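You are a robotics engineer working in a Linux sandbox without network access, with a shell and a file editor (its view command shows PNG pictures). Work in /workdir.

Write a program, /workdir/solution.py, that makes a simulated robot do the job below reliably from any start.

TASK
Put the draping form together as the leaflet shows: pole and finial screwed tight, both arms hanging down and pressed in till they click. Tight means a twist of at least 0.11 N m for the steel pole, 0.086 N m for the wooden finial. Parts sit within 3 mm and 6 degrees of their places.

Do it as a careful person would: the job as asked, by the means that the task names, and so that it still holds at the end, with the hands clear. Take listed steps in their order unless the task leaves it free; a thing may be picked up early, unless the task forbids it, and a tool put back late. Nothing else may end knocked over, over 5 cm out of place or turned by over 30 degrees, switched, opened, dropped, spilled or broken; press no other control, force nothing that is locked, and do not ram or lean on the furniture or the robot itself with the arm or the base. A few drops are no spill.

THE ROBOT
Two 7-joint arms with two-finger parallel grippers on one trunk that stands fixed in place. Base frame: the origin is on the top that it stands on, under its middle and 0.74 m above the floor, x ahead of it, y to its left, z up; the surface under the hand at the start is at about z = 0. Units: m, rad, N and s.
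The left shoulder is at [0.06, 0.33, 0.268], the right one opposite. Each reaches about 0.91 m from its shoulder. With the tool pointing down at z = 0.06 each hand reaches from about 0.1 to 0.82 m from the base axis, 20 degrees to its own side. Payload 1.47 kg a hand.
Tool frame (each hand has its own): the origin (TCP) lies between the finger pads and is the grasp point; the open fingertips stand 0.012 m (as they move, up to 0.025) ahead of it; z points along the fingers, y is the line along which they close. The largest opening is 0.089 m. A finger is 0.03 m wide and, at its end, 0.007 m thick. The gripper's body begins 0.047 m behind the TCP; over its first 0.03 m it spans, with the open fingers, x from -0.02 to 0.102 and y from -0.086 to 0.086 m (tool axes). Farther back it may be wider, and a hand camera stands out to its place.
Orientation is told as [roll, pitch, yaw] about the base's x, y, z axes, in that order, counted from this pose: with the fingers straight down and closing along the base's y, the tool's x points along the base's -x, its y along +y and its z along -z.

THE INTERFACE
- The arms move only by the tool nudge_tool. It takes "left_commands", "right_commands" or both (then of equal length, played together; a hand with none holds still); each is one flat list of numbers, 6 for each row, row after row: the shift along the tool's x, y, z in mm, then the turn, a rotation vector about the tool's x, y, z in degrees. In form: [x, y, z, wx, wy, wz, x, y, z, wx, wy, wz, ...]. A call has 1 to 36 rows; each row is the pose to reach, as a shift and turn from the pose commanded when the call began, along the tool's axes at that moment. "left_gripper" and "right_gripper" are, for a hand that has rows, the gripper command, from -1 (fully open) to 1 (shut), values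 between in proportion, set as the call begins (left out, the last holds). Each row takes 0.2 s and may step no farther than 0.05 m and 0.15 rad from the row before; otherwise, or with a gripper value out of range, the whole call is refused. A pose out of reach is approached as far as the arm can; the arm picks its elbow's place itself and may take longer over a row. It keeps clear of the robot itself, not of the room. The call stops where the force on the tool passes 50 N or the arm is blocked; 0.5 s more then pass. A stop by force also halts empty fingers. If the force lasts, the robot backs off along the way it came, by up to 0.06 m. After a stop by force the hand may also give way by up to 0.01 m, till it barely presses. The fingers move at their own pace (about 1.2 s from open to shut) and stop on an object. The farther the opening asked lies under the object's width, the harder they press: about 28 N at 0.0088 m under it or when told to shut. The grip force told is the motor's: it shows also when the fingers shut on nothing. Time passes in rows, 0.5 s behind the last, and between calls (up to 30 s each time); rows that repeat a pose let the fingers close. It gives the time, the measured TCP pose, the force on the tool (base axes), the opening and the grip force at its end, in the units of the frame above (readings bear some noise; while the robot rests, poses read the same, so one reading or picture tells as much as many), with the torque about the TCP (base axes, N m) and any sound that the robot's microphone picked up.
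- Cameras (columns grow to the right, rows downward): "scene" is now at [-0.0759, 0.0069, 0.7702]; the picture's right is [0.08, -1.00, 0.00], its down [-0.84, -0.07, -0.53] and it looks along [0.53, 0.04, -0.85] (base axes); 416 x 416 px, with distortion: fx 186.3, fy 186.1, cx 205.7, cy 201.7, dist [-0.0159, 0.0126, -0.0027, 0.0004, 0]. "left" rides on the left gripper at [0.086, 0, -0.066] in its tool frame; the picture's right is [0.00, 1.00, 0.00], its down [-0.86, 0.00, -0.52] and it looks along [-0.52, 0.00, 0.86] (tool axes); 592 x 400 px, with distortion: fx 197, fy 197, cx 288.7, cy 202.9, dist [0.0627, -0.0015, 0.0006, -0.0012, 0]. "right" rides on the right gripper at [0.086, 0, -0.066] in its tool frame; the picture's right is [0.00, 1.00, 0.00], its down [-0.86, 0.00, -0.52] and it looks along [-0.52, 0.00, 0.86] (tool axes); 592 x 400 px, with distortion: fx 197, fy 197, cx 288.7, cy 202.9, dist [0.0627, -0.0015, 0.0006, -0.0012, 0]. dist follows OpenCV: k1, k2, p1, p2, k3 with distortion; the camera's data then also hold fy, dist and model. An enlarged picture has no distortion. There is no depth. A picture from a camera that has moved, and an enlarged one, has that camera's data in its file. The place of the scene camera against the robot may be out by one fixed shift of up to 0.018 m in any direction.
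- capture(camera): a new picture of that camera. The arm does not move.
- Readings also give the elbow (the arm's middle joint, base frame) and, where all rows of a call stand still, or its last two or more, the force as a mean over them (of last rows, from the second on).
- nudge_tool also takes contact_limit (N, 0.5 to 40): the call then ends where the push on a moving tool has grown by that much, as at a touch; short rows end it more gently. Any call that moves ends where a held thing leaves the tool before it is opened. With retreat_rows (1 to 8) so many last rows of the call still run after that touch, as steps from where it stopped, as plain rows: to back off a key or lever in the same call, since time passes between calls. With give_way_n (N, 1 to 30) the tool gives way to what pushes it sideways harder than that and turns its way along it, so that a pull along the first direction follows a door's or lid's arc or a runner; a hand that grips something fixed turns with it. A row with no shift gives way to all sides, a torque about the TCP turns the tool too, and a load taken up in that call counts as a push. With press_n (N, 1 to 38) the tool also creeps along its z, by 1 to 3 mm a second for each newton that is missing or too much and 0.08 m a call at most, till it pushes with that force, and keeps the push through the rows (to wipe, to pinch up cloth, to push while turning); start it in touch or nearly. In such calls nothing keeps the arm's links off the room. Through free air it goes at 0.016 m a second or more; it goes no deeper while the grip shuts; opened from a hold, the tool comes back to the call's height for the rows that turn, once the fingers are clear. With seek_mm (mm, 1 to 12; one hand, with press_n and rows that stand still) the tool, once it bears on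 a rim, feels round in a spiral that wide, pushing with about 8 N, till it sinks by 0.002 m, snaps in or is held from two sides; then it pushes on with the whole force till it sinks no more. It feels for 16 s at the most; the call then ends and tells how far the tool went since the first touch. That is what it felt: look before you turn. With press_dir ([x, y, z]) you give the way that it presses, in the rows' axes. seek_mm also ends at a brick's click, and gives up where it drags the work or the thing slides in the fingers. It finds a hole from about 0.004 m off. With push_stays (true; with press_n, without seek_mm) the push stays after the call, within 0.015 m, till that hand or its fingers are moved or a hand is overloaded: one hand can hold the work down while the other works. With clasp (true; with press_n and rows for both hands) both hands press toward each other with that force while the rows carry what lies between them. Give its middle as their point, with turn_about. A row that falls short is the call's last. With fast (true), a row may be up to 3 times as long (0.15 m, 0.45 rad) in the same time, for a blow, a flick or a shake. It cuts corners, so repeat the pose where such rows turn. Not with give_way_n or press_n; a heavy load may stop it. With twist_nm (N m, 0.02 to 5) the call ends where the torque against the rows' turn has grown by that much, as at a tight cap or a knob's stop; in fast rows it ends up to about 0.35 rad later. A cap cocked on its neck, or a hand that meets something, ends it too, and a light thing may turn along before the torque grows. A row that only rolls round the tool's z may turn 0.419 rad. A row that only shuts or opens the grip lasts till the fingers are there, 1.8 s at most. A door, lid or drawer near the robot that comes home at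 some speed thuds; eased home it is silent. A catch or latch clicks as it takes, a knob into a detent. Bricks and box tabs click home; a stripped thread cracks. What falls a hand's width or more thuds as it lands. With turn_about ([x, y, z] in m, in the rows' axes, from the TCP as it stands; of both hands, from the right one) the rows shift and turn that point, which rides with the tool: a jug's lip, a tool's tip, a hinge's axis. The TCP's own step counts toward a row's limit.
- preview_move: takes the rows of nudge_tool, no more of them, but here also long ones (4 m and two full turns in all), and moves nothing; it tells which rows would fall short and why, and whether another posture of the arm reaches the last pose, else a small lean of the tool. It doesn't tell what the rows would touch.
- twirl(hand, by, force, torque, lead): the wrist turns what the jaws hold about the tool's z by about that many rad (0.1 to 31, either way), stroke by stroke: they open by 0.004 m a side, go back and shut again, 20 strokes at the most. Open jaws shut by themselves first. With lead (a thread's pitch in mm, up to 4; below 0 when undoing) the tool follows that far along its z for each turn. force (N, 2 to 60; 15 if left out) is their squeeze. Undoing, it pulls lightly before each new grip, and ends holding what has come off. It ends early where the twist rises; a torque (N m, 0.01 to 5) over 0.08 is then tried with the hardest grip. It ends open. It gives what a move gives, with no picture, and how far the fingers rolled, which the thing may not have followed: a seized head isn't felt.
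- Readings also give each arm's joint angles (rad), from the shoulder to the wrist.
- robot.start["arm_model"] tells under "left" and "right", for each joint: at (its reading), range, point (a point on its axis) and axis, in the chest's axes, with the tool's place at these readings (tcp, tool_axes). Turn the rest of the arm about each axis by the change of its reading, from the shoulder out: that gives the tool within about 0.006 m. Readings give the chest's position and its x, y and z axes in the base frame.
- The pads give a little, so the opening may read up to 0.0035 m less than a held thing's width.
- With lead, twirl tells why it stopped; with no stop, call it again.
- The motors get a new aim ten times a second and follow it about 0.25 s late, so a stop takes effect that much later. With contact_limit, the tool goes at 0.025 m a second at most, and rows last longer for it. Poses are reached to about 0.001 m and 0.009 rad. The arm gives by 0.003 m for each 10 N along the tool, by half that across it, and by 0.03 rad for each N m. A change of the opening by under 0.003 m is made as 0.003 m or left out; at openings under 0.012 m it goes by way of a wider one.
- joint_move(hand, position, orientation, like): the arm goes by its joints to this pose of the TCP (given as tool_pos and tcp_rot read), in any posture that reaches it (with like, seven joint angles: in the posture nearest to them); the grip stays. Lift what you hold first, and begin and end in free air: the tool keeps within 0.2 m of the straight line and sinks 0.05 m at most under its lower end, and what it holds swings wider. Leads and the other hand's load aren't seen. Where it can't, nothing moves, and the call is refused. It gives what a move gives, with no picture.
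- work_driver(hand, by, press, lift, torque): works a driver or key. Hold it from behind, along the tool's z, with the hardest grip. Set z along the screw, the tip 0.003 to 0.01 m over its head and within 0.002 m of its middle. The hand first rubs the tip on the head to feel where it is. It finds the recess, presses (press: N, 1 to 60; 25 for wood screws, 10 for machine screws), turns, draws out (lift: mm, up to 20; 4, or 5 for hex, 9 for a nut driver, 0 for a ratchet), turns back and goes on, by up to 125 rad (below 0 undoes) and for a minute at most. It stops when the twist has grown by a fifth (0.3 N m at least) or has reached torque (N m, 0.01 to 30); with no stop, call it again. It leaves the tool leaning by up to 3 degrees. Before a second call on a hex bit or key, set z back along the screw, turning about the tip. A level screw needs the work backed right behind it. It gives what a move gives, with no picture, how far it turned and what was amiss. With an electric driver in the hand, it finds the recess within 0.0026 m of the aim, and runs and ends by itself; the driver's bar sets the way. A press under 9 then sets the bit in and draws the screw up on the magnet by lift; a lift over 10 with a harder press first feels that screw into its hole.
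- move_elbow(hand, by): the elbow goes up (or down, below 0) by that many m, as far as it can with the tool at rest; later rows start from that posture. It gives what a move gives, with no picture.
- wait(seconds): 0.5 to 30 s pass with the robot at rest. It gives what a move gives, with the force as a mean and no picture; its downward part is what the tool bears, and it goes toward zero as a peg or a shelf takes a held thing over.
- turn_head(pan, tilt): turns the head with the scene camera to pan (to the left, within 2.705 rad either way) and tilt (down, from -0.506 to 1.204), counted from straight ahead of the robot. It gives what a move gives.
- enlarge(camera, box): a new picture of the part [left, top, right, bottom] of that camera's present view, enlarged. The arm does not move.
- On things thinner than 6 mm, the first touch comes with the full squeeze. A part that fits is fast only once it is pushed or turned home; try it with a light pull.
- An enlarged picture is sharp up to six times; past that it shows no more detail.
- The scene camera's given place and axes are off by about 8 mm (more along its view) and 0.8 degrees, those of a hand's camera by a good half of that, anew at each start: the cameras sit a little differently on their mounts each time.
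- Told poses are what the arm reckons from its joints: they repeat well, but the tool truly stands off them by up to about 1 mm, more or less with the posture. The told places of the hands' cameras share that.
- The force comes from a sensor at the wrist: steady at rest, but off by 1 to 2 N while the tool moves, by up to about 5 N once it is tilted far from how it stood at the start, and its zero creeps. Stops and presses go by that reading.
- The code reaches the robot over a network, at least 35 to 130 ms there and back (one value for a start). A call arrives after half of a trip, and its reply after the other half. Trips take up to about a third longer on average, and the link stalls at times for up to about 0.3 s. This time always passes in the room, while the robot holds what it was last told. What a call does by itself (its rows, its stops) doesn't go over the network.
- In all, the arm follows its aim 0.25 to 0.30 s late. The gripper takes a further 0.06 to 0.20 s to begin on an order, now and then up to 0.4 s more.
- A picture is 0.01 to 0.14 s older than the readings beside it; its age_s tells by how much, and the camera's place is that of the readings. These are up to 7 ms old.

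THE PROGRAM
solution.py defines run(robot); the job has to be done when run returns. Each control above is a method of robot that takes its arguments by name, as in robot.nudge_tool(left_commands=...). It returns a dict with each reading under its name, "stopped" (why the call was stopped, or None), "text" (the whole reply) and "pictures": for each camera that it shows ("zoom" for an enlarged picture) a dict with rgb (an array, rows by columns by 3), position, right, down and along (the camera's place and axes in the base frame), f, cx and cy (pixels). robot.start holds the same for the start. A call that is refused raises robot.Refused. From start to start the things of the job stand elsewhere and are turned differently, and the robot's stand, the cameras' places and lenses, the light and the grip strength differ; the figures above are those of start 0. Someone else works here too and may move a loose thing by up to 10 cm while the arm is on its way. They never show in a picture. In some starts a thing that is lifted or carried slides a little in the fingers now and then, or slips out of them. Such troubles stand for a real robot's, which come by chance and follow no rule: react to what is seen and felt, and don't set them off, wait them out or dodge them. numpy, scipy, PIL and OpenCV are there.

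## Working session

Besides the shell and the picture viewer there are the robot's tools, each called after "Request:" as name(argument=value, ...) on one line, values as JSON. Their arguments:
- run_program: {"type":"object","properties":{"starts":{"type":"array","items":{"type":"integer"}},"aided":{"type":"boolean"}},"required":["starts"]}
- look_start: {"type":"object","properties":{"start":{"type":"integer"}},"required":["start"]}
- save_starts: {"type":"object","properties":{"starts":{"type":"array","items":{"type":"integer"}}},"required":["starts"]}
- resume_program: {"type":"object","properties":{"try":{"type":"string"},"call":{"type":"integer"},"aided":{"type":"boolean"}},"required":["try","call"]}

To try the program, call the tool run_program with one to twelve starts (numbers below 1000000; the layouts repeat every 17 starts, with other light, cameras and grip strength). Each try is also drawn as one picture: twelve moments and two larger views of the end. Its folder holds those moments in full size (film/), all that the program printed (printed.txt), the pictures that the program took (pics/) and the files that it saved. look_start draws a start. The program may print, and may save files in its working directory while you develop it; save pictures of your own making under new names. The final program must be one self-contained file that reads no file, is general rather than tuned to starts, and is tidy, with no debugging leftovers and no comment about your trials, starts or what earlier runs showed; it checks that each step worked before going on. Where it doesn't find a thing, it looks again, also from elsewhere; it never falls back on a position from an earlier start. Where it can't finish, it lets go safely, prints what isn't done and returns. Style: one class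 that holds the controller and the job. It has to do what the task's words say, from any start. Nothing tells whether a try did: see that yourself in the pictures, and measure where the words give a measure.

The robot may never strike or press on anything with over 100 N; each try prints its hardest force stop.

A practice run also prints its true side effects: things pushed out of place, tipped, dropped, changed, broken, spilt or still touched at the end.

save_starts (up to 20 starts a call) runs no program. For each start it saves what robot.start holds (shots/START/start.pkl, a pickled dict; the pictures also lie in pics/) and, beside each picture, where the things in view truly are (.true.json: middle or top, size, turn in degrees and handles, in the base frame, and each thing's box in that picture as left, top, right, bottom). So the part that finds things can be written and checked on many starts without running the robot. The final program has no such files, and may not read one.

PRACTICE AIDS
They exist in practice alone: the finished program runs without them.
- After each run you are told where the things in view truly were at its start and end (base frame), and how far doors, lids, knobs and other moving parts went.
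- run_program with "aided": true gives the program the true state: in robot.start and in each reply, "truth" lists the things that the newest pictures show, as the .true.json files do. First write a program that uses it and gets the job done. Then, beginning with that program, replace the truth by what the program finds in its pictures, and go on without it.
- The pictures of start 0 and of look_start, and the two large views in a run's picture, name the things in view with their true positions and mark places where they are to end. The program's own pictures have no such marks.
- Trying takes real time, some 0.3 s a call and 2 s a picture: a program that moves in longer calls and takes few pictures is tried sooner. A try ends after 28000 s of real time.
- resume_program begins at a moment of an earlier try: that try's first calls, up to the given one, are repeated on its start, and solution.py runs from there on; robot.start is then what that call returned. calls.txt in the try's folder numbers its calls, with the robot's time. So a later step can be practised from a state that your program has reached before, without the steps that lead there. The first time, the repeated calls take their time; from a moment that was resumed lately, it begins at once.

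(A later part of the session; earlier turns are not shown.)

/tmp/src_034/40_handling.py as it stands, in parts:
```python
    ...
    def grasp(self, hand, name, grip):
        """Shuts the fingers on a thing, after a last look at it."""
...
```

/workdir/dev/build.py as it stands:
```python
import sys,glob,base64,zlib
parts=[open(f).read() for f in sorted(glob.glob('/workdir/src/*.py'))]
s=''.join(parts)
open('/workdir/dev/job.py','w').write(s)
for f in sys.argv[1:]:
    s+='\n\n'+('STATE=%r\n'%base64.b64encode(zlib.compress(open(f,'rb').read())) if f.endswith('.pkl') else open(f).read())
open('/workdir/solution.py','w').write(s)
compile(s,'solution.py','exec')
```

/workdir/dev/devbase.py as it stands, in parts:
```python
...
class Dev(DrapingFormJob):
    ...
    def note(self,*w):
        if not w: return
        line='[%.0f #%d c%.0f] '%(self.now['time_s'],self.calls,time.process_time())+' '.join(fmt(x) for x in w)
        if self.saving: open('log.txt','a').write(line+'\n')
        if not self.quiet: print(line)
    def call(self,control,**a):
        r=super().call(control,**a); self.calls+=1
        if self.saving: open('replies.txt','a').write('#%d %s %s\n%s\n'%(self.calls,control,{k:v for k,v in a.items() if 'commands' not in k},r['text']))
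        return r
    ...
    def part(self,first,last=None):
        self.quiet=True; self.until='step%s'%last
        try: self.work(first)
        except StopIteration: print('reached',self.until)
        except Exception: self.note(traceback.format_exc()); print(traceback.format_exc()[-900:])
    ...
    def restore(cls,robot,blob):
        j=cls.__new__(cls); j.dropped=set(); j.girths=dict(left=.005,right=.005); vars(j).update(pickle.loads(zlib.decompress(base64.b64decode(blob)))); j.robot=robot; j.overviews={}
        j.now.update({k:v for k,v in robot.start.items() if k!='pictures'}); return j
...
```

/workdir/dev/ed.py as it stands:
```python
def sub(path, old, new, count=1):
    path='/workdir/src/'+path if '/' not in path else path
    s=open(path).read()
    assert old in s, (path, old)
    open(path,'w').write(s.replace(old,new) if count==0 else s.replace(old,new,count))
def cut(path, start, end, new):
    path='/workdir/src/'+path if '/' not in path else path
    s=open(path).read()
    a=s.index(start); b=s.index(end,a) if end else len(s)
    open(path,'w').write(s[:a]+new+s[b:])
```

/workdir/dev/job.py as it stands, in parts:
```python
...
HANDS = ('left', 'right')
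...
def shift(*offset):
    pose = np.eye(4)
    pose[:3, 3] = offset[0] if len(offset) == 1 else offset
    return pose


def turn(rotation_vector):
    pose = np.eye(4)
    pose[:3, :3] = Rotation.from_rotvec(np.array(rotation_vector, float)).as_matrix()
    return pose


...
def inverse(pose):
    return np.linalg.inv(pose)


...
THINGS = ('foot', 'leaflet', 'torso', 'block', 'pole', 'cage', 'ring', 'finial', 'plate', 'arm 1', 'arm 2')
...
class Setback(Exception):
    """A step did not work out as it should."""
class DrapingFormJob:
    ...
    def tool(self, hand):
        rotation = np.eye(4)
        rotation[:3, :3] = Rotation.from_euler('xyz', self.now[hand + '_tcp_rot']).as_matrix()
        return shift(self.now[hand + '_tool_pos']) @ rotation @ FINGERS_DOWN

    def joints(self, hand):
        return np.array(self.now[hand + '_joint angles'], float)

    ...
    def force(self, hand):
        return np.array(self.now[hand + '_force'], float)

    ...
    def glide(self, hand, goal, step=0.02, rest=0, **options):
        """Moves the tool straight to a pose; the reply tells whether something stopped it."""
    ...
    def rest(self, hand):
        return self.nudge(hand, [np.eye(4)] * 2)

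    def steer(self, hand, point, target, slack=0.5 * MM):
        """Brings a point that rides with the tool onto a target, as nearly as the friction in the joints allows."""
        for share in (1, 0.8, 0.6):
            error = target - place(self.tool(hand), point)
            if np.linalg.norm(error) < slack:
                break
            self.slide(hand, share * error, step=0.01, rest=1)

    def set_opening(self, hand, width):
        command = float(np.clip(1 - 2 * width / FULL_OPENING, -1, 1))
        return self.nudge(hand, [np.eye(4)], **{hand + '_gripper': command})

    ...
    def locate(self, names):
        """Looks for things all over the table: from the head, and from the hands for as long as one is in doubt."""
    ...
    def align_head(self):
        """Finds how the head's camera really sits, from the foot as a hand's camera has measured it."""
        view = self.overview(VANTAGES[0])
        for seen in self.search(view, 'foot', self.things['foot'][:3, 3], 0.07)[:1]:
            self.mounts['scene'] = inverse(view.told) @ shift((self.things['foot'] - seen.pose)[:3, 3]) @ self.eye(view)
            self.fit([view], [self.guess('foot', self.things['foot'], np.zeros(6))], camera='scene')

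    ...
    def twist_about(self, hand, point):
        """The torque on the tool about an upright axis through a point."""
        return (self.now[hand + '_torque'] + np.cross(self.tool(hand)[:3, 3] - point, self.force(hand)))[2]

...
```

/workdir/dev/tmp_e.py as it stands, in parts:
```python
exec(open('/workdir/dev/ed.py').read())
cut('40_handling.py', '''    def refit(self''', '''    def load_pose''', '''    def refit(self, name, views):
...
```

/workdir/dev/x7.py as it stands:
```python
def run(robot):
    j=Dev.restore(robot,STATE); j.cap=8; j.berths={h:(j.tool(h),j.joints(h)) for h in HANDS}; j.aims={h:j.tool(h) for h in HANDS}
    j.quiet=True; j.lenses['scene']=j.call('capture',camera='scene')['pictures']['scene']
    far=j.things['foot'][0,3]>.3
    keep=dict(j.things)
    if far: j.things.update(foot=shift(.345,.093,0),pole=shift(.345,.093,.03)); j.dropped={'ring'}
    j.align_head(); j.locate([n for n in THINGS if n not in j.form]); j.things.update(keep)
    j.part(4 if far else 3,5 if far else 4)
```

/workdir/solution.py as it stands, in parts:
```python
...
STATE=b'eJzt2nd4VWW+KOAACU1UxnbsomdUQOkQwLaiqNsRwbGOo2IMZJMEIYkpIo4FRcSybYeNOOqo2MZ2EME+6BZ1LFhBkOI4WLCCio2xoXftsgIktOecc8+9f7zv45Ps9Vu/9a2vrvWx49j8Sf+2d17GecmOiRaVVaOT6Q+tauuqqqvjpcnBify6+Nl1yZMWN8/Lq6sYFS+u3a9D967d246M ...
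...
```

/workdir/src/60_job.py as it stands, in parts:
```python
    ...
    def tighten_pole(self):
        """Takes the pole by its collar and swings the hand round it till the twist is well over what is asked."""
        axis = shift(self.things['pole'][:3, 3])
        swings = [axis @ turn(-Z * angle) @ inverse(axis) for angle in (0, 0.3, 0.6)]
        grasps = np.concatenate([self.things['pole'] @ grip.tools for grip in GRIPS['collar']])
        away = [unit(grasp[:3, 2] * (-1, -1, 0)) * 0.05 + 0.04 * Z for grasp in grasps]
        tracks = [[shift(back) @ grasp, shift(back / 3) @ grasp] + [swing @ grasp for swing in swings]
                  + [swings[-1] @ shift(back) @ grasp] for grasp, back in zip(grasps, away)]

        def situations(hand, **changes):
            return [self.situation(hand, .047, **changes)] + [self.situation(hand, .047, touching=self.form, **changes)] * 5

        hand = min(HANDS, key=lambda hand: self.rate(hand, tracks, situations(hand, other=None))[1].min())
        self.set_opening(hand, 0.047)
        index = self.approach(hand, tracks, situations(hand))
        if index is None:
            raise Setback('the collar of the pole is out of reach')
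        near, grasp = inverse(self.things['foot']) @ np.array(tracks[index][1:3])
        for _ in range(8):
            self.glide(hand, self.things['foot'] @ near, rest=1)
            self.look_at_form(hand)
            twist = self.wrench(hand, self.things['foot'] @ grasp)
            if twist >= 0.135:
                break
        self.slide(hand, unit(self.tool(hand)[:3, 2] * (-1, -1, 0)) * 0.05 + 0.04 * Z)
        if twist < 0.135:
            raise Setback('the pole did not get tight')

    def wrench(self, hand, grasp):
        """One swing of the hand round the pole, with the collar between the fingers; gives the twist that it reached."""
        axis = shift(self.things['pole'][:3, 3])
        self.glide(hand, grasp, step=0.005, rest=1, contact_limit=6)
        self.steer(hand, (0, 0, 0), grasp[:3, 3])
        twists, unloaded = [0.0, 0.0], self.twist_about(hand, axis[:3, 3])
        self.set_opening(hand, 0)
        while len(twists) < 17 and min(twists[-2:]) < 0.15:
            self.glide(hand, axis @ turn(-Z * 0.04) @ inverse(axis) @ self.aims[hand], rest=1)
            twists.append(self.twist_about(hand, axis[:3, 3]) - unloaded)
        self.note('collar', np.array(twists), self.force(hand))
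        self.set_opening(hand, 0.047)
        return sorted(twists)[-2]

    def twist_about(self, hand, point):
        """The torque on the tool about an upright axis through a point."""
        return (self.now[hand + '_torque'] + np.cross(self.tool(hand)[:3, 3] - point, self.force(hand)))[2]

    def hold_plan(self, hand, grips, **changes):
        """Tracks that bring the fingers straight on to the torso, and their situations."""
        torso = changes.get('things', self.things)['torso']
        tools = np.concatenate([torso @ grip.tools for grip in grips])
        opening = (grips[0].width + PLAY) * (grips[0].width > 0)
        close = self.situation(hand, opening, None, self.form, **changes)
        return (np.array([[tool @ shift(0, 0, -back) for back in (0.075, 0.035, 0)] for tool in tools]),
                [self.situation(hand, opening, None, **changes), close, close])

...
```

```bash
cd /workdir; grep -E "collar|form |refresh|tracked|line up|SETBACK" runs/065_start125/log.txt | cut -c1-190 | awk '{$1="";$3="";print}'; python3 dev/build.py dev/devbase.py /tmp/st126.pkl dev/x7.py
```

```text
 #28  refresh 0.9093 116 [0.1316 0.5394 0.006] []
 #35  form 0.6854 254 [0.2354 0.4818 -0.0414]
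 #52  collar [0 0 0.0044 0.0438 0.0151 0.0219 0.0194 -0.0299 0.0133 -0.0238 0.0004 -0.0203 -0.0325 0.0175 0.0583 -0.0005 -0.0147] [3.90 0.20 0.60]
 #55  form 0.697 254 [0.1078 0.5146 -0.0274]
 #73  collar [0 0 0.0209 -0.004 -0.0336 0.0456 0.0453 0.063 0.0332 0.0203 0.0633 0.0348 0.0439 0.0316 0.0579 0.0817 0.0692] [3.90 -0.40 0.20]
 #76  form 0.7183 254 [-0.0922 -0.1029 -0.0356]
 #93  collar [0 0 0.0237 0.0235 0.0449 0.044 0.0407 0.0981 0.0733 0.0675 0.0914 0.0526 0.0738 0.0968 0.0181 -0.0341 -0.0022] [3.50 0.00 0.00]
 #96  form 0.7279 252 [-0.4856 -0.3452 -0.0285]
 #115  collar [0 0 0.0094 0.0183 0.0117 -0.0003 -0.0144 -0.0003 0.0307 0.0065 0.0229 0.018 -0.0023 0.0235 0.0003 -0.0154 0.0197] [3.90 -0.30 -0.30]
 #118  form 0.7178 253 [0.0662 0.0445 -0.0385]
 #138  collar [0 0 0.0782 -0.004 0.0141 0.0465 -0.0064 0.0375 -0.0009 0.0295 0.0142 0.0402 0.0039 -0.018 0.0445 0.0385 -0.0464] [3.30 3.10 1.80]
 #141  form 0.6642 254 [0.0658 -0.0111 -0.0444]
 #161  collar [0 0 0.0215 -0.0117 -0.0029 0.0021 0.0001 -0.01 0.0341 -0.013 -0.0323 -0.0056 0.0108 -0.0319 0.0135 -0.0702 -0.0643] [-0.1 0.6 0]
 #164  form 0.6571 251 [-0.1837 0.127 -0.0313]
 #183  collar [0 0 -0.0229 0.0021 0.0199 0.0228 0.053 0.0501 -0.0021 0.0492 0.0082 -0.0125 0.0383 -0.0339 0.0084 0.0165 -0.0024] [4.00 0.00 0.20]
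 #186  form 0.709 252 [0.0186 0.2358 -0.0124]
 #203  collar [0 0 -0.0464 -0.0206 -0.0236 -0.0668 -0.021 -0.0494 -0.0357 -0.0417 0.0024 -0.0003 -0.0472 -0.0553 -0.0185 -0.0355 -0.0394] [3.60 -0.20 0.20]
 #205  SETBACK tightening the pole the pole did not get tight
 #217  refresh 0.925 116 [-0.3782 -0.4838 0.0024] []
 #223  form 0.669 253 [-0.1044 -0.0697 -0.0292]
 #240  collar [0 0 -0.0208 -0.0306 -0.0213 0.0363 -0.02 0.0112 -0.0069 0.0332 0.0331 0.003 -0.01 0.0329 -0.0052 -0.0169 0.024] [3.80 -0.10 -0.40]
 #243  form 0.7042 256 [-0.3343 -0.1977 -0.0131]
 #263  collar [0 0 0.0004 0.044 -0.0247 -0.0065 0.0106 0.0214 -0.0165 0.0172 0.0308 0.0592 0.0226 0.0261 0.0508 0.0271 0.026] [3.90 0.20 0.00]
 #266  form 0.7167 252 [0.0867 0.2514 -0.0002]
 #286  collar [0 0 0.0757 0.0893 0.0443 0.0858 0.065 0.0238 0.111 0.0637 0.0941 0.0939 0.0925 0.0465 0.0909 0.0739 0.0595] [4.10 0.30 0.30]
 #289  form 0.7276 254 [-0.379 -0.2032 -0.0152]
 #306  collar [0 0 -0.0056 -0.0009 -0.0387 0.0149 0.0462 -0.0024 0.0107 -0.0412 -0.0228 0.0021 0.0016 0.0504 -0.0419 -0.0152 0.0031] [3.70 -0.20 0.20]
 #309  form 0.7351 252 [-0.0694 -0.1008 -0.002]
 #329  collar [0 0 0.0683 -0.0209 -0.0092 0.0591 0.0364 0.0331 0.0494 0.0005 0.0339 0.0596 0.055 0.039 0.0676 0.0258 0.0171] [4.40 -0.20 -0.50]
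 #332  form 0.723 250 [0.0811 0.5761 0.0248]
 #352  collar [0 0 -0.0019 -0.0178 -0.0628 -0.0111 -0.0534 -0.0412 -0.0301 0.0415 -0.0014 0.006 -0.0251 0.0015 0.0032 -0.0344 -0.0156] [4.30 -0.10 0.40]
 #355  form 0.7588 256 [0.0743 -0.1573 0.0063]
 #375  collar [0 0 0.0013 0.0318 -0.0207 0.0097 0.0126 -0.0273 -0.0395 0.0207 0.0518 0.0098 0.042 0.0579 0.0497 -0.0385 -0.0235] [3.50 0.60 0.20]
 #378  form 0.7113 254 [0.1363 -0.2661 0.0015]
 #395  collar [0 0 -0.0171 -0.0376 0.0202 0.0336 0.0411 0.02 0.019 0.0512 0.0179 0.0244 0.0419 0.017 0.0077 0.0329 -0.0032] [4.30 0.50 0.30]
 #397  SETBACK tightening the pole the pole did not get tight
 #407  refresh 0.887 115 [-0.192 -0.2903 0.0074] []
 #413  form 0.7286 252 [-0.0521 0.3661 0.0129]
 #433  collar [0 0 0.0395 0.0223 0.0712 0.025 0.0028 0.0305 -0.0004 0.0843 0.0572 -0.0055 0.0431 0.0429 0.0569 0.0599 0.0695] [4.40 -0.20 -0.10]
 #436  form 0.7212 253 [-0.2288 -0.1887 0.0083]
 #450  collar [0 0 -0.0034 0.0154 0.0316 0.0434 0.0782 0.0739 0.1079 0.128 0.1232 0.1478 0.1668 0.2063] [4.00 -0.70 -0.30]
 #463  refresh 0.9358 115 [-0.1069 -0.574 0.0038] []
 #488  line up ring 0.8 260 [-0.3078 -0.0989 0.0988] 0.886 174 [-0.31 -1.01 -0.02]
 #493  line up ring 0.7307 323 [0.1211 0.0795 -0.1235] 0.8516 229 [-0.0422 0.1746 0.0019]
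 #499  line up ring 0.9054 74 [-0.0864 -0.0676 0.299] 0.8043 224 [0.112 0.1659 -0.1167]
```

Request:
resume_program(try="062_start126", call=801)

```text
start 126: the program ran to its end; ended at 1480 s after 191 calls; force stops 0; side effects: none; picture: runs/066_start126/film.png
truly, at the start (base frame, m): cast iron foot middle [0.35, 0.102, 0.022], turned -86.0 degrees; ring pincushion middle [0.271, 0.462, 0.012], turned 163.0 degrees; skirt cage middle [0.501, 0.416, 0.039], turned -114.0 degrees; linen torso middle [0.451, -0.097, 0.131], turned 17.0 degrees; neck plate middle [0.191, 0.187, 0.005], turned 3.0 degrees; steel pole middle [0.351, 0.326, 0.119], turned -129.0 degrees; wooden finial middle [0.191, 0.108, 0.015], turned 58.0 degrees; padded arm middle [0.191, -0.167, 0.016], turned 88.0 degrees; padded arm middle [0.196, -0.099, 0.016], turned 87.0 degrees; draping form leaflet middle [0.65, 0.35, 0.133], turned -100.0 degrees; peg block middle [0.332, 0.303, 0.015], turned -129.0 degrees
truly, at the end (base frame, m): cast iron foot middle [0.349, 0.094, 0.022], turned -100.0 degrees; ring pincushion middle [0.349, 0.093, 0.058], turned 56.0 degrees; skirt cage middle [0.35, 0.093, 0.132], turned -151.0 degrees; linen torso middle [0.451, -0.097, 0.131], turned 17.0 degrees; neck plate middle [0.191, 0.187, 0.005], turned 3.0 degrees; steel pole middle [0.349, 0.094, 0.133], turned 40.0 degrees; wooden finial middle [0.448, -0.306, 0.021], turned 136.0 degrees; padded arm middle [0.191, -0.167, 0.016], turned 88.0 degrees; padded arm middle [0.196, -0.099, 0.016], turned 87.0 degrees; peg block middle [0.331, 0.303, 0.015], turned -128.0 degrees
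the pincushion: the ring slipped out of the fingers
the pincushion: the ring is not where it was
the cage: the cage slipped out of the fingers
reached step5
```

```bash
cd /workdir; awk '/^#(37|38|39|40|41|42|43|44) /,/^#45 /' runs/065_start125/replies.txt | grep -v "^right\|^chest\|^head\|joint\|elbow" | head -70; grep -h "collar\|finial twists" runs/05*/log.txt runs/045*/log.txt | grep -v SETB | cut -d']' -f2 | cut -c1-150 | head -50
```

```text
#37 nudge_tool {'left_gripper': 1.0}
time_s: 612.4
left_tool_pos: [0.1908, 0.0807, 0.0594]
left_tcp_rot: [-0.007, -0.909, 1.838]
left_force: [1.4, -0.2, -0.2]
left_mean force: [0.82, -0.29, -0.18]
left_torque: [0.09, 0.02, -0.03]
left_grip_width: 0.024
left_finger_force: 27.6
#38 nudge_tool {}
time_s: 613.5
left_tool_pos: [0.1905, 0.0807, 0.0594]
left_tcp_rot: [-0.007, -0.909, 1.799]
left_force: [0.6, -0.3, -0.2]
left_torque: [0.04, 0.02, -0.01]
left_grip_width: 0.024
left_finger_force: 27.4
#39 nudge_tool {}
time_s: 614.5
left_tool_pos: [0.1902, 0.0806, 0.0594]
left_tcp_rot: [-0.007, -0.909, 1.759]
left_force: [0.5, -0.2, -0.2]
left_torque: [0.02, 0.06, 0.03]
left_grip_width: 0.024
left_finger_force: 28.2
#40 nudge_tool {}
time_s: 615.6
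left_tool_pos: [0.1901, 0.0807, 0.0596]
left_tcp_rot: [-0.007, -0.909, 1.721]
left_force: [0.6, 0.0, 0.0]
left_torque: [0.01, 0.03, 0.0]
left_grip_width: 0.024
left_finger_force: 28.1
#41 nudge_tool {}
time_s: 616.6
left_tool_pos: [0.1897, 0.0807, 0.0596]
left_tcp_rot: [-0.007, -0.909, 1.679]
left_force: [0.3, -0.2, -0.3]
left_torque: [0.08, 0.02, 0.01]
left_grip_width: 0.024
left_finger_force: 27.6
#42 nudge_tool {}
time_s: 617.7
left_tool_pos: [0.1892, 0.0806, 0.0595]
left_tcp_rot: [-0.007, -0.908, 1.639]
left_force: [0.0, 0.2, 0.0]
left_torque: [0.0, 0.04, 0.01]
left_grip_width: 0.024
left_finger_force: 27.5
#43 nudge_tool {}
time_s: 618.8
left_tool_pos: [0.1888, 0.0806, 0.0595]
left_tcp_rot: [-0.007, -0.908, 1.6]
left_force: [0.1, -0.3, -0.1]
left_torque: [0.06, 0.01, -0.04]
left_grip_width: 0.024
left_finger_force: 28.0
#44 nudge_tool {}
time_s: 619.8
left_tool_pos: [0.1885, 0.0804, 0.0596]
left_tcp_rot: [-0.007, -0.908, 1.558]
left_force: [0.4, -0.1, -0.4]
left_torque: [0.06, 0.0, 0.0]
left_grip_width: 0.024
left_finger_force: 27.7
#45 nudge_tool {}
 collar 11 [0 0 -0.0745 -0.0685 0.125 0.1309 0.2139 0.2129
 finial twists [0 0 0.14 0.16
 collar 39 [0 0 0.0608 0.0975 0.1167 0.1471 0.1561 0.1677
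 finial twists [0 0 0.13 0.22 0.26
 collar 38 [0 0 0.002 0.016 -0.032 0.0171 0.0578 0.14 0.0979 0.0957 0.1183 0.123 0.0216 0.1633 0.229
 finial twists [0 0 0.02 0.11 0.12 0.16 0.16
 collar 36 [0 0 0.1413 0.1697 0.1578
 finial twists [0 0 0.02 0.13 0.14 0.16
 collar 37 [0 0 0.0539 0.0479 0.0607 0.0771 0.1059 0.1363 0.1482 0.1182 0.2151 0.1486 0.2762 0.2308
 finial twists [0 0 0 0.12 0.15 0.18
 collar 28 [0 0 0.0445 -0.0237 -0.0057 0.1303 0.1942 0.2013
 finial twists [0 0 0.09 0.09 0.12 0.14 0.15
 collar 32 [0 0 0.126 0.1839 0.214
 finial twists [0 0 0.11 0.21 0.25
 collar 32 [0 0 0.1063 0.1138 0.0836 0.1538 0.162
 finial twists [0 0 0.04 0.08 0.11 0.15 0.15
 collar 10 [0 0 0.1003 0.1102 0.1435 0.1563 0.1325 0.0715 0.0371 0.0262 0.0376 0.061 0.1702 0.1751
 finial twists [0 0 0.01 0.12 0.13 0.16 0.22
 collar 35 [0 0 -0.1024 -0.0859 0.0288 0.0497 0.0607 0.0694 0.0825 0.0576 0.0526 -0.0257 0.1835 0.1546
 finial twists [0 0 0.11 0.14 0.18
 collar 30 [0 0 0.1137 0.1227 0.144 0.1623 0.157
 finial twists [0 0 0.02 0.17 0.18
 collar 45 [0 0 0.0056 0.0103 0.0133 0.1032 0.1677 0.1126 0.1467 0.1807 0.1977
```

```bash
cd /workdir; python3 - <<'E'
import re,numpy as np,collections,ast
D=collections.defaultdict(list)
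for run in ('065_start125','066_start126','051_start102','051_start105'):
    B=re.split(r'\n(?=#\d+ )',open(f'runs/{run}/replies.txt').read()); prev=None
    for b in B:
        head=b.split('\n')[0].split()[1]; d={}
        for l in b.split('\n')[1:]:
            if ': [' in l:
                k,v=l.split(': ',1)
                try: d[k]=np.array(ast.literal_eval(v))
                except Exception: pass
        for h in ('left','right'):
            if prev and h+'_torque' in d and h+'_torque' in prev[1] and np.abs(d[h+'_tool_pos']-prev[1][h+'_tool_pos']).max()<1.5e-4 and np.abs(d[h+'_tcp_rot']-prev[1][h+'_tcp_rot']).max()<2e-3:
                D[(prev[0],head)].append(np.r_[d[h+'_torque']-prev[1][h+'_torque'],d[h+'_force']-prev[1][h+'_force']])
        prev=head,d
for k,v in D.items():
    v=np.array(v); print(k,len(v),(1.48*np.median(np.abs(v),axis=0)/2**.5).round(3),(v.std(axis=0)/2**.5).round(3))
E
grep -A16 " enlarge " runs/065_start125/replies.txt | head -24; grep -rh -A14 " wait " runs/*/replies.txt | head -20
```

```text
('joint_move', 'joint_move') 121 [0.01  0.021 0.    0.105 0.105 0.105] [0.016 0.015 0.004 0.098 0.111 0.112]
('joint_move', 'nudge_tool') 158 [0.01  0.01  0.    0.105 0.105 0.105] [0.015 0.016 0.005 0.113 0.101 0.099]
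('nudge_tool', 'joint_move') 34 [0.021 0.01  0.    0.105 0.105 0.105] [0.017 0.014 0.004 0.087 0.124 0.093]
('nudge_tool', 'nudge_tool') 876 [0.01  0.01  0.    0.105 0.105 0.105] [0.016 0.015 0.013 0.133 0.15  0.162]
('nudge_tool', 'twirl') 65 [0.01  0.01  0.01  0.105 0.105 0.105] [0.014 0.014 0.008 0.103 0.089 0.096]
('twirl', 'nudge_tool') 69 [0.01  0.01  0.01  0.105 0.    0.105] [0.013 0.011 0.008 0.083 0.081 0.091]
('nudge_tool', 'turn_head') 1 [0.01 0.01 0.01 0.   0.   0.  ] [0. 0. 0. 0. 0. 0.]
#3 enlarge {'camera': 'scene', 'box': [0, 94, 138, 232]}
2.99 times; it has an f, cx and cy of its own
#4 enlarge {'camera': 'scene', 'box': [0, 176, 138, 314]}
2.98 times; it has an f, cx and cy of its own
#5 enlarge {'camera': 'scene', 'box': [92, 94, 230, 232]}
3.00 times; it has an f, cx and cy of its own
#6 enlarge {'camera': 'scene', 'box': [92, 176, 230, 314]}
2.98 times; it has an f, cx and cy of its own
#7 enlarge {'camera': 'scene', 'box': [185, 94, 323, 232]}
3.01 times; it has an f, cx and cy of its own
#8 enlarge {'camera': 'scene', 'box': [185, 176, 323, 314]}
2.99 times; it has an f, cx and cy of its own
#9 enlarge {'camera': 'scene', 'box': [278, 94, 416, 232]}
3.00 times; it has an f, cx and cy of its own
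#10 enlarge {'camera': 'scene', 'box': [278, 176, 416, 314]}
2.98 times; it has an f, cx and cy of its own
#11 joint_move {'hand': 'left', 'position': [0.2451663107302795, 0.43016229298514863, 0.4103568028267752], 'like': [-0.06397015048547121, -0.6042922684855532, -0.4651568633127906, 1.9989952789072347, 0.10979942597795572, 2.0347030192563573, -1.3776932796646852], 'orientation': [0.39698794182321295, 0.2973130636854056, 2.2024064767780374]}
time_s: 579.6
left_tool_pos: [0.2451, 0.43, 0.4102]
left_tcp_rot: [0.401, 0.297, 2.201]
left_force: [0.3, 0.1, -0.1]
left_torque: [-0.03, 0.04, 0.01]
left_grip_width: 0.0432
left_finger_force: 0.0
#851 wait {'seconds': 10}
time_s: 1381.8
left_tool_pos: [0.1998, 0.56, 0.4999]
left_tcp_rot: [0.0, 0.004, -1.569]
left_force: [0.2, 0.0, -1.6]
left_mean force: [0.33, 0.06, -1.59]
left_torque: [-0.01, 0.02, 0.02]
left_grip_width: 0.0474
left_finger_force: 0.0
left_joint angles: [-0.463, -0.555, -0.298, 1.702, -0.173, 1.967, 0.787]
left_elbow: [-0.0471, 0.2939, 0.543]
right_tool_pos: [0.2523, -0.0866, 0.5068]
right_tcp_rot: [0.005, 0.03, 2.616]
right_force: [-0.2, -0.3, 1.1]
right_mean force: [-0.18, -0.32, 0.99]
--
#876 wait {'seconds': 10}
time_s: 1420.4
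left_tool_pos: [0.1998, 0.5601, 0.4999]
left_tcp_rot: [0.0, 0.004, -1.569]
```

```bash
cd /workdir; cat > dev/x8.py <<'E'
class Probe(Dev):
    n=0
    def wrench(self,hand,grasp):
        axis = shift(self.things['pole'][:3, 3]); self.n+=1
        self.glide(hand, grasp, step=0.005, rest=1, contact_limit=6)
        self.steer(hand, (0, 0, 0), grasp[:3, 3])
        def series(k):
            out=[self.twist_about(hand,axis[:3,3])]
            for _ in range(k): self.rest(hand); out.append(self.twist_about(hand,axis[:3,3]))
            return np.array(out)
        if self.n<=2: self.note('probe open',series(6))
        self.set_opening(hand,0)
        if self.n<=2: self.note('probe shut',series(4))
        if 2<self.n<17:
            self.glide(hand, axis @ turn(-Z * 0.3) @ inverse(axis) @ self.aims[hand]); self.glide(hand, axis @ turn(-Z * 0.3) @ inverse(axis) @ self.aims[hand],rest=1)
            self.note('probe fast',series(2))
        else:
            if self.n>2: self.set_opening(hand,.047); self.note('probe open',series(6)); self.set_opening(hand,0)
            for i in range(15 if self.n>2 else 6):
                self.glide(hand, axis @ turn(-Z * (0.04 if self.n>2 else .1)) @ inverse(axis) @ self.aims[hand], rest=1)
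                self.note('probe',series(4),self.force(hand))
        self.set_opening(hand,.047)
        if self.n in(1,2,17,18,19): self.note('probe opened',series(6))
        return 1 if self.n>=19 else 0
def run(robot):
    j=Probe.restore(robot,STATE); j.cap=4; j.berths={h:(j.tool(h),j.joints(h)) for h in HANDS}; j.aims={h:j.tool(h) for h in HANDS}
    j.quiet=True; j.lenses['scene']=j.call('capture',camera='scene')['pictures']['scene']
    j.align_head(); j.locate([n for n in THINGS if n not in j.form])
    j.part(3,3)
E
python3 dev/build.py dev/devbase.py /tmp/st125.pkl dev/x8.py
```

```text
(no output)
```

Request:
resume_program(try="062_start125", call=346)

```text
start 125: the program ran to its end; ended at 1244 s after 592 calls; force stops 0; side effects: none; picture: runs/067_start125/film.png
truly, at the start (base frame, m): cast iron foot middle [0.176, 0.084, 0.022], turned -94.0 degrees; ring pincushion middle [0.377, 0.151, 0.012], turned -116.0 degrees; skirt cage middle [0.409, 0.381, 0.039], turned -135.0 degrees; linen torso middle [0.367, -0.108, 0.131], turned -105.0 degrees; neck plate middle [0.144, -0.045, 0.005], turned 148.0 degrees; steel pole middle [0.246, 0.294, 0.119], turned -137.0 degrees; padded arm middle [0.112, -0.236, 0.016], turned 81.0 degrees; padded arm middle [0.185, -0.156, 0.016], turned 94.0 degrees; draping form leaflet middle [0.628, 0.2, 0.133], turned -114.0 degrees; peg block middle [0.224, 0.273, 0.015], turned -137.0 degrees
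truly, at the end (base frame, m): cast iron foot middle [0.186, 0.088, 0.022], turned -98.0 degrees; ring pincushion middle [0.377, 0.151, 0.012], turned -116.0 degrees; skirt cage middle [0.409, 0.381, 0.039], turned -135.0 degrees; linen torso middle [0.367, -0.108, 0.131], turned -105.0 degrees; steel pole middle [0.186, 0.088, 0.133], turned -139.0 degrees; wooden finial middle [0.361, 0.062, 0.021], turned 111.0 degrees; padded arm middle [0.446, -0.228, 0.01], turned 56.0 degrees; padded arm middle [0.185, -0.156, 0.016], turned 94.0 degrees; peg block middle [0.224, 0.273, 0.015], turned -137.0 degrees
tightening the pole: the pole did not get tight
tightening the pole: the pole did not get tight
reached step3
```

```bash
cd /workdir; grep probe runs/067_start125/log.txt | cut -d']' -f2- | cut -c1-110
```

```text
 probe open [-0.0098 -0.0306 -0.0192 0.0008 0.0015 -0.0092 -0.0305]
 probe shut [-0.0296 0.0066 -0.0364 -0.0031 -0.0354]
 probe [0.046 0.0028 0.0032 0.025 0.0248] [3.60 -0.30 -0.60]
 probe [0.0542 0.012 0.0229 0.0241 -0.007] [4.30 0.20 0.40]
 probe [-0.0159 -0.0169 0.016 -0.0159 -0.036] [3.40 -0.20 -0.20]
 probe [-0.0297 -0.0608 -0.0718 -0.0493 -0.0502] [3.90 0.30 0.00]
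 probe [0.0164 -0.0057 -0.0058 -0.016 0.0161] [4.70 0.10 -0.20]
 probe [-0.0271 0.0169 -0.0364 -0.0687 -0.0466] [3.50 0.00 0.20]
 probe opened [-0.0526 -0.0314 -0.0413 -0.0414 -0.0207 -0.0424 -0.042]
 probe open [-0.0099 -0.0321 -0.0313 -0.0096 -0.0429 -0.0417 -0.0307]
 probe shut [-0.0366 -0.0345 -0.0449 -0.012 -0.0559]
 probe [0.0067 -0.0213 -0.0341 -0.0021 -0.0237] [0.6 0.2 -0.5]
 probe [0.011 -0.0087 -0.0296 -0.0306 -0.0196] [3.00 0.60 0.20]
 probe [0.0225 0.0105 -0.0215 0.0115 -0.0095] [3.10 0.20 -0.40]
 probe [-0.0121 -0.0195 -0.0312 -0.0423 -0.0324] [3.90 0.40 0.10]
 probe [-0.0124 -0.0017 0.0091 0.0299 -0.002] [3.90 0.00 -0.60]
 probe [0.0135 0.004 0.0047 -0.0169 0.0261] [3.90 0.10 -0.50]
 probe opened [0.0338 0.0227 0.0118 0.0221 0.0442 0.0327 0.0331]
 probe fast [-0.04 -0.0086 0.0138]
 probe fast [-0.0136 -0.0363 -0.0346]
 probe fast [-0.0115 0.0202 -0.0119]
 probe fast [0.0031 0.0136 0.0236]
 probe fast [0.0157 -0.0386 -0.0172]
 probe fast [0.0058 0.0256 0.0263]
 probe fast [0.0118 0.0101 0.0208]
 probe fast [0.0212 -0.0131 0.0302]
 probe fast [0.053 0.0537 0.0641]
 probe fast [0.0231 0.0223 0.0335]
 probe fast [0.032 0.0418 0.064]
 probe fast [0.0759 0.0432 0.0647]
 probe fast [0.0462 0.0666 0.0574]
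 probe fast [0.0545 0.046 0.0454]
 probe open [0.0654 0.0435 0.0325 0.0538 0.0431 0.087 0.0638]
 probe [0.0054 0.0374 0.0154 0.0267 -0.0065] [0.4 -0.2 -0.6]
 probe [0.0714 0.1036 0.0934 0.0818 0.1038] [3.40 0.00 -0.60]
 probe [0.1062 0.0854 0.0972 0.0976 0.1076] [3.80 -0.10 -0.90]
 probe [0.1108 0.1215 0.1217 0.0785 0.1319] [4.00 0.50 0.20]
 probe [0.1154 0.0938 0.083 0.0629 0.1269] [4.50 0.20 0.10]
 probe [0.0826 0.0729 0.051 0.062 0.0619] [4.10 -0.20 -0.10]
 probe [0.0878 0.0878 0.0988 0.0767 0.0988] [3.80 -0.40 -0.60]
 probe [0.1126 0.1027 0.0916 0.0706 0.1026] [4.20 -0.10 -0.90]
 probe [0.0357 0.0897 0.0587 0.0367 0.0577] [4.70 0.00 -0.50]
 probe [0.0571 0.0812 0.0391 0.0401 0.0291] [3.90 0.30 -0.10]
 probe [0.059 0.0606 0.0179 0.0279 0.0289] [3.90 -0.10 -0.20]
 probe [0.0362 0.037 0.0482 0.0272 -0.0048] [4.50 -0.30 -0.20]
 probe [0.0512 0.0622 0.0743 0.0752 0.0424] [4.30 0.00 -0.60]
 probe [0.0524 0.0304 0.0407 0.0409 -0.0004] [4.00 -0.10 0.00]
 probe [0.04 0.0731 0.0415 0.0527 0.0643] [4.50 -0.20 -0.10]
 probe opened [0.0435 0.0445 0.0329 0.0548 0.0116 0.0232 0.0444]
 probe open [0.0743 0.0746 0.0964 0.0528 0.0744 0.086 0.0747]
 probe [0.0866 0.0774 0.0904 0.0674 0.0892] [0.9 0.1 -0.5]
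 probe [0.0778 0.0578 0.0248 0.0683 0.0242] [0.4 0.1 -0.3]
 probe [0.0248 0.0124 0.0236 0.0332 0.0344] [0.4 0.2 -0.4]
 probe [0.0548 0.047 0.118 0.1192 0.0865] [0.7 -0.3 -0.6]
 probe [0.0581 0.048 0.0591 0.037 0.0481] [0.8 0.1 -0.4]
 probe [0.0556 0.0464 0.0575 0.0476 0.0475] [3.80 -0.30 -0.90]
 probe [0.0981 0.0892 0.1122 0.0371 0.0682] [3.80 0.10 -0.80]
 probe [0.0681 0.0261 0.0371 0.0371 0.0371] [3.70 -0.20 -0.50]
 probe [0.1137 0.0937 0.0947 0.0207 0.0757] [4.60 -0.60 -0.40]
 probe [0.0877 0.0658 0.0237 0.0579 0.0263] [3.70 0.30 -0.30]
 probe [0.0795 0.1004 0.0906 0.0908 0.0905] [4.10 -0.20 -0.60]
 probe [0.1499 0.139 0.1386 0.1287 0.1178] [4.10 1.10 -0.40]
 probe [0.1544 0.1122 0.1135 0.1149 0.0819] [3.60 1.60 -0.80]
 probe [0.0406 0.0306 -0.0213 0.0106 -0.0098] [3.60 1.70 0.40]
 probe [0.0248 -0.0065 -0.0263 -0.0343 -0.0552] [3.90 1.00 0.00]
 probe opened [0.0129 0.0445 0.0013 0.0019 -0.0084 0.0339 0.0232]
 probe open [0.0434 0.0324 0.076 0.054 0.0437 0.0434 0.0754]
 probe [0.1613 0.1297 0.129 0.1082 0.1403] [3.10 -0.80 -0.50]
 probe [0.181 0.1496 0.1819 0.1379 0.1708] [4.00 -0.40 -0.60]
 probe [0.197 0.1749 0.1644 0.164 0.1542] [4.20 0.00 -0.40]
 probe [0.1351 0.1055 0.1084 0.0998 0.0472] [3.50 0.00 -0.50]
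 probe [0.2027 0.2362 0.2142 0.183 0.2153] [4.20 0.20 0.00]
 probe [0.259 0.2247 0.2257 0.1957 0.1757] [4.30 -0.50 -0.10]
 probe [0.2213 0.1592 0.2134 0.1603 0.2146] [4.20 -0.20 -0.70]
 probe [0.2436 0.2004 0.2115 0.2105 0.1905] [3.80 -0.40 -0.70]
 probe [0.2655 0.2244 0.1805 0.1934 0.1935] [4.20 -0.20 -0.20]
 probe [0.2094 0.167 0.1586 0.1077 0.0865] [3.60 0.30 -0.40]
 probe [0.2123 0.1803 0.1891 0.1879 0.167] [0.7 0.1 -0.3]
 probe [0.3707 0.4103 0.3314 0.2893 0.3693] [0.9 0 0]
 probe [0.2813 0.2742 0.2242 0.2242 0.258] [0.6 -0.7 -0.6]
 probe [0.3498 0.2694 0.2264 0.2847 0.3298] [0.9 -0.2 -0.6]
 probe [0.3506 0.2927 0.3171 0.3273 0.233] [1.30 0.10 0.00]
 probe opened [0.0557 0.0228 0.0555 0.0445 0.0445 0.0438 0.0107]
```

```bash
cd /workdir; python3 - <<'E'
exec(open('/workdir/dev/ed.py').read())
cut('60_job.py','    def wrench(self','    def twist_about','''    def wrench(self, hand, grasp):
        """One swing of the hand round the pole, with the collar between the fingers; gives the twist that it reached.

        The sensor's zero creeps, so it is read before and after."""
        axis = shift(self.things['pole'][:3, 3])
        self.glide(hand, grasp, step=0.005, rest=1, contact_limit=6)
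        self.steer(hand, (0, 0, 0), grasp[:3, 3])
        twists, unloaded = np.zeros(2), self.resting_twist(hand)
        self.set_opening(hand, 0)
        while len(twists) < 17 and (twists > 0.15).sum() < 4 and twists[-2:].min() < 0.21:
            self.glide(hand, axis @ turn(-Z * 0.04) @ inverse(axis) @ self.aims[hand], rest=1)
            twists = np.r_[twists, self.twist_on_pole(hand) - unloaded]
        self.set_opening(hand, 0.047)
        creep = np.linspace(0, self.resting_twist(hand) - unloaded, len(twists))
        self.note('collar', twists, creep[-1], self.force(hand))
        return np.sort(twists - creep)[-2]

''')
cut('60_job.py','    def twist_about','    def hold_plan','''    def twist_on_pole(self, hand):
        """The torque on the tool about the pole's axis."""
        return (self.now[hand + '_torque'] + np.cross((self.tool(hand) - self.things['pole'])[:3, 3], self.force(hand)))[2]

    def resting_twist(self, hand):
        return np.mean([self.rest(hand) and self.twist_on_pole(hand) for _ in range(3)])

''')
sub('60_job.py',"""    def resting_twist(self, hand):
        return np.mean([self.rest(hand) and self.twist_on_pole(hand) for _ in range(3)])
""","""    def resting_twist(self, hand):
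        twists = []
        for _ in range(3):
            self.rest(hand)
            twists.append(self.twist_on_pole(hand))
        return np.mean(twists)
""")
sub('60_job.py',"if twist >= 0.135:","if twist >= 0.14:")
sub('60_job.py',"if twist < 0.135:\n            raise Setback('the pole","if twist < 0.14:\n            raise Setback('the pole")
E
grep -E "SETBACK|tilt|inspected|close look|freer|set down|tracked|line up|load |refresh" runs/066_start126/log.txt | cut -c1-170; cat dev/final.py
```

```text
[1204 #14 c12] refresh 0.8856 92 [-2.42 -7.24 -0.01] []
[1226 #20 c16] inspected ring [0.8713 0.4423 0.2644 0.3138 0.8736 0.8757 0.3023 0] 0.8716 [0.3568 0.403 0.0262] [-0.4027 -0.911 -0.0892]
[1226 #20 c16] tilt ring 95.12
[1236 #24 c20] close look ring 0.7741 0.7741 370 [1.33 0.02 -0.16]
[1238 #26 c20] close look ring 0.7405 0.7081 715 [-0.0315 -0.1288 0.0025]
[1246 #31 c21] load ring 0.7948 207 [-0.30 -1.05 -0.13] [-0.01 1.12 0.00]
[1249 #34 c21] load ring 0.774 208 [-0.4528 0.0506 -0.1417] [-0.0071 0.7787 0.0154]
[1252 #35 c21] set down ring -0.1834 [-0.5 0.6 -0.2] [-0.5022 -0.8643 -0.0294]
[1254 #38 c22] close look ring 0.4484 0.4484 376 [1.88 2.22 -0.09]
[1254 #38 c22] tilt ring 91.69
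[1269 #45 c24] close look ring 0.3707 0.3707 311 [-2.05 -2.16 0.02]
[1269 #45 c24] freer look ring 0.5154 0.5154 299 [1.43 2.50 -3.57]
[1271 #47 c25] close look ring 0.2725 0.1024 645 [-1.70 -3.20 -0.30]
[1271 #47 c25] freer look ring 0.613 0.5722 635 [2.03 3.54 -2.32]
[1279 #52 c25] load ring 0.7486 177 [-3.51 0.46 5.18] [-0.05 1.26 -0.09]
[1287 #55 c26] SETBACK the pincushion the ring slipped out of the fingers 
[1292 #61 c26] refresh 0.8509 92 [-0.5631 -0.3105 0.0012] []
[1302 #67 c31] inspected ring [0.6986 0.3959 0.6943 0.4025 0.2653 0.25 0] 0.5004 [0.3093 0.4193 0.0002] [0.00 0.00 1.00]
[1302 #67 c31] tilt ring 0
[1308 #71 c32] close look ring 0.8478 0.8478 297 [1.16 1.28 -0.12]
[1310 #73 c32] close look ring 0.45 0.04846 616 [-0.0341 -0.095 -0.1145]
[1310 #73 c32] freer look ring 0.4602 0.04011 612 [-0.1108 -0.3393 -0.3931]
[1310 #73 c32] SETBACK the pincushion the ring is not where it was 
[1315 #79 c33] refresh 0.8804 92 [-0.7327 -0.4836 0.0004] []
[1327 #86 c37] inspected ring [0.6783 0.4098 0.1903 0.671 0.38 0] 0.4245 [0.3651 0.4309 -0.0002] [0.00 0.00 1.00]
[1327 #86 c37] tilt ring 0
[1339 #93 c38] close look ring 0.8738 0.8738 290 [1.61 -0.32 -0.12]
[1340 #95 c38] close look ring 0.8153 0.8062 607 [0.0006 0.1297 0.2223]
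[1348 #102 c40] load ring 0.6029 264 [1.08 -0.55 0.40] [-0.02 1.65 0.03]
[1357 #108 c43] load ring 0.5586 251 [-1.63 -0.41 0.45] [-0.0039 0.26 -0.0391]
[1362 #113 c43] line up ring 0.7146 262 [-0.8266 -0.2098 0.6721] 0.8688 164 [2.37 -0.42 -0.04]
[1367 #118 c44] line up ring 0.6812 324 [-0.4583 0.1254 0.0725] 0.8546 219 [0.6062 0.0715 -0.0372]
[1381 #127 c44] line up ring 0.8846 78 [0.1325 0.1644 -0.0368] 0.8037 228 [-0.8248 -0.0733 0.0235]
[1407 #144 c45] refresh 0.9301 103 [-1.35 -0.13 -0.00] []
[1420 #151 c51] inspected cage [0.7548 0.7411 0.0505 0.7628 0.5081 0] 0.6952 [0.4984 0.4172 -0.0005] [0 0 1]
[1420 #151 c51] tilt cage 0
[1434 #158 c52] close look cage 0.8419 0.8419 458 [0.1388 -0.1757 -0.0554]
[1436 #160 c53] close look cage 0.7207 0.6655 912 [0.1581 -0.0601 -0.1373]
[1444 #165 c54] load cage 0.9354 550 [-0.16 -1.90 0.57] [0.5042 -0.5641 0.3495]
[1450 #171 c60] load cage 0.9031 441 [-8.82 0.22 1.40] [0.05 -1.47 -0.13]
[1457 #174 c61] line up cage 0.7648 620 [1.46 0.29 0.19] 0.641 253 [-2.80 0.07 -0.10]
[1461 #174 c61] SETBACK the cage the cage slipped out of the fingers 
[1465 #180 c62] refresh 0.8384 93 [0.3008 -0.8726 0.0026] []
[1465 #180 c62] inspected cage [0] None None None
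import glob,re
s=''.join(open(f).read() for f in sorted(glob.glob('/workdir/src/*.py')))
s=s.replace('''    def note(self, *words):
        pass

''','')
s=''.join(l for l in s.splitlines(True) if not re.match(r'\s*self\.(note\(|mark\(|stage =)',l))
s=s.replace('def work(self, first=0):','def work(self):').replace('in list(enumerate(steps))[first:]:','in enumerate(steps):')
s=re.sub(r'\n{4,}','\n\n\n',s)
s+='\n\ndef run(robot):\n    DrapingFormJob(robot).work()\n'
compile(s,'solution.py','exec')
open('/workdir/solution.py','w').write(s)
print(len(s.splitlines()),'lines',len(s),'chars')
```

```bash
cd /workdir && python3 dev/final.py && python3 -c "import ast;ast.parse(open('solution.py').read())" && wc solution.py && awk 'length>124' solution.py | wc -l; grep -n "twist_about\|self.note\|self.mark" solution.py; cp solution.py /tmp/final_068.py; python3 -m pyflakes solution.py 2>&1 | head
```

```text
2760 lines 157387 chars
  2760  18254 157387 solution.py
0
python3.13: No module named pyflakes
```

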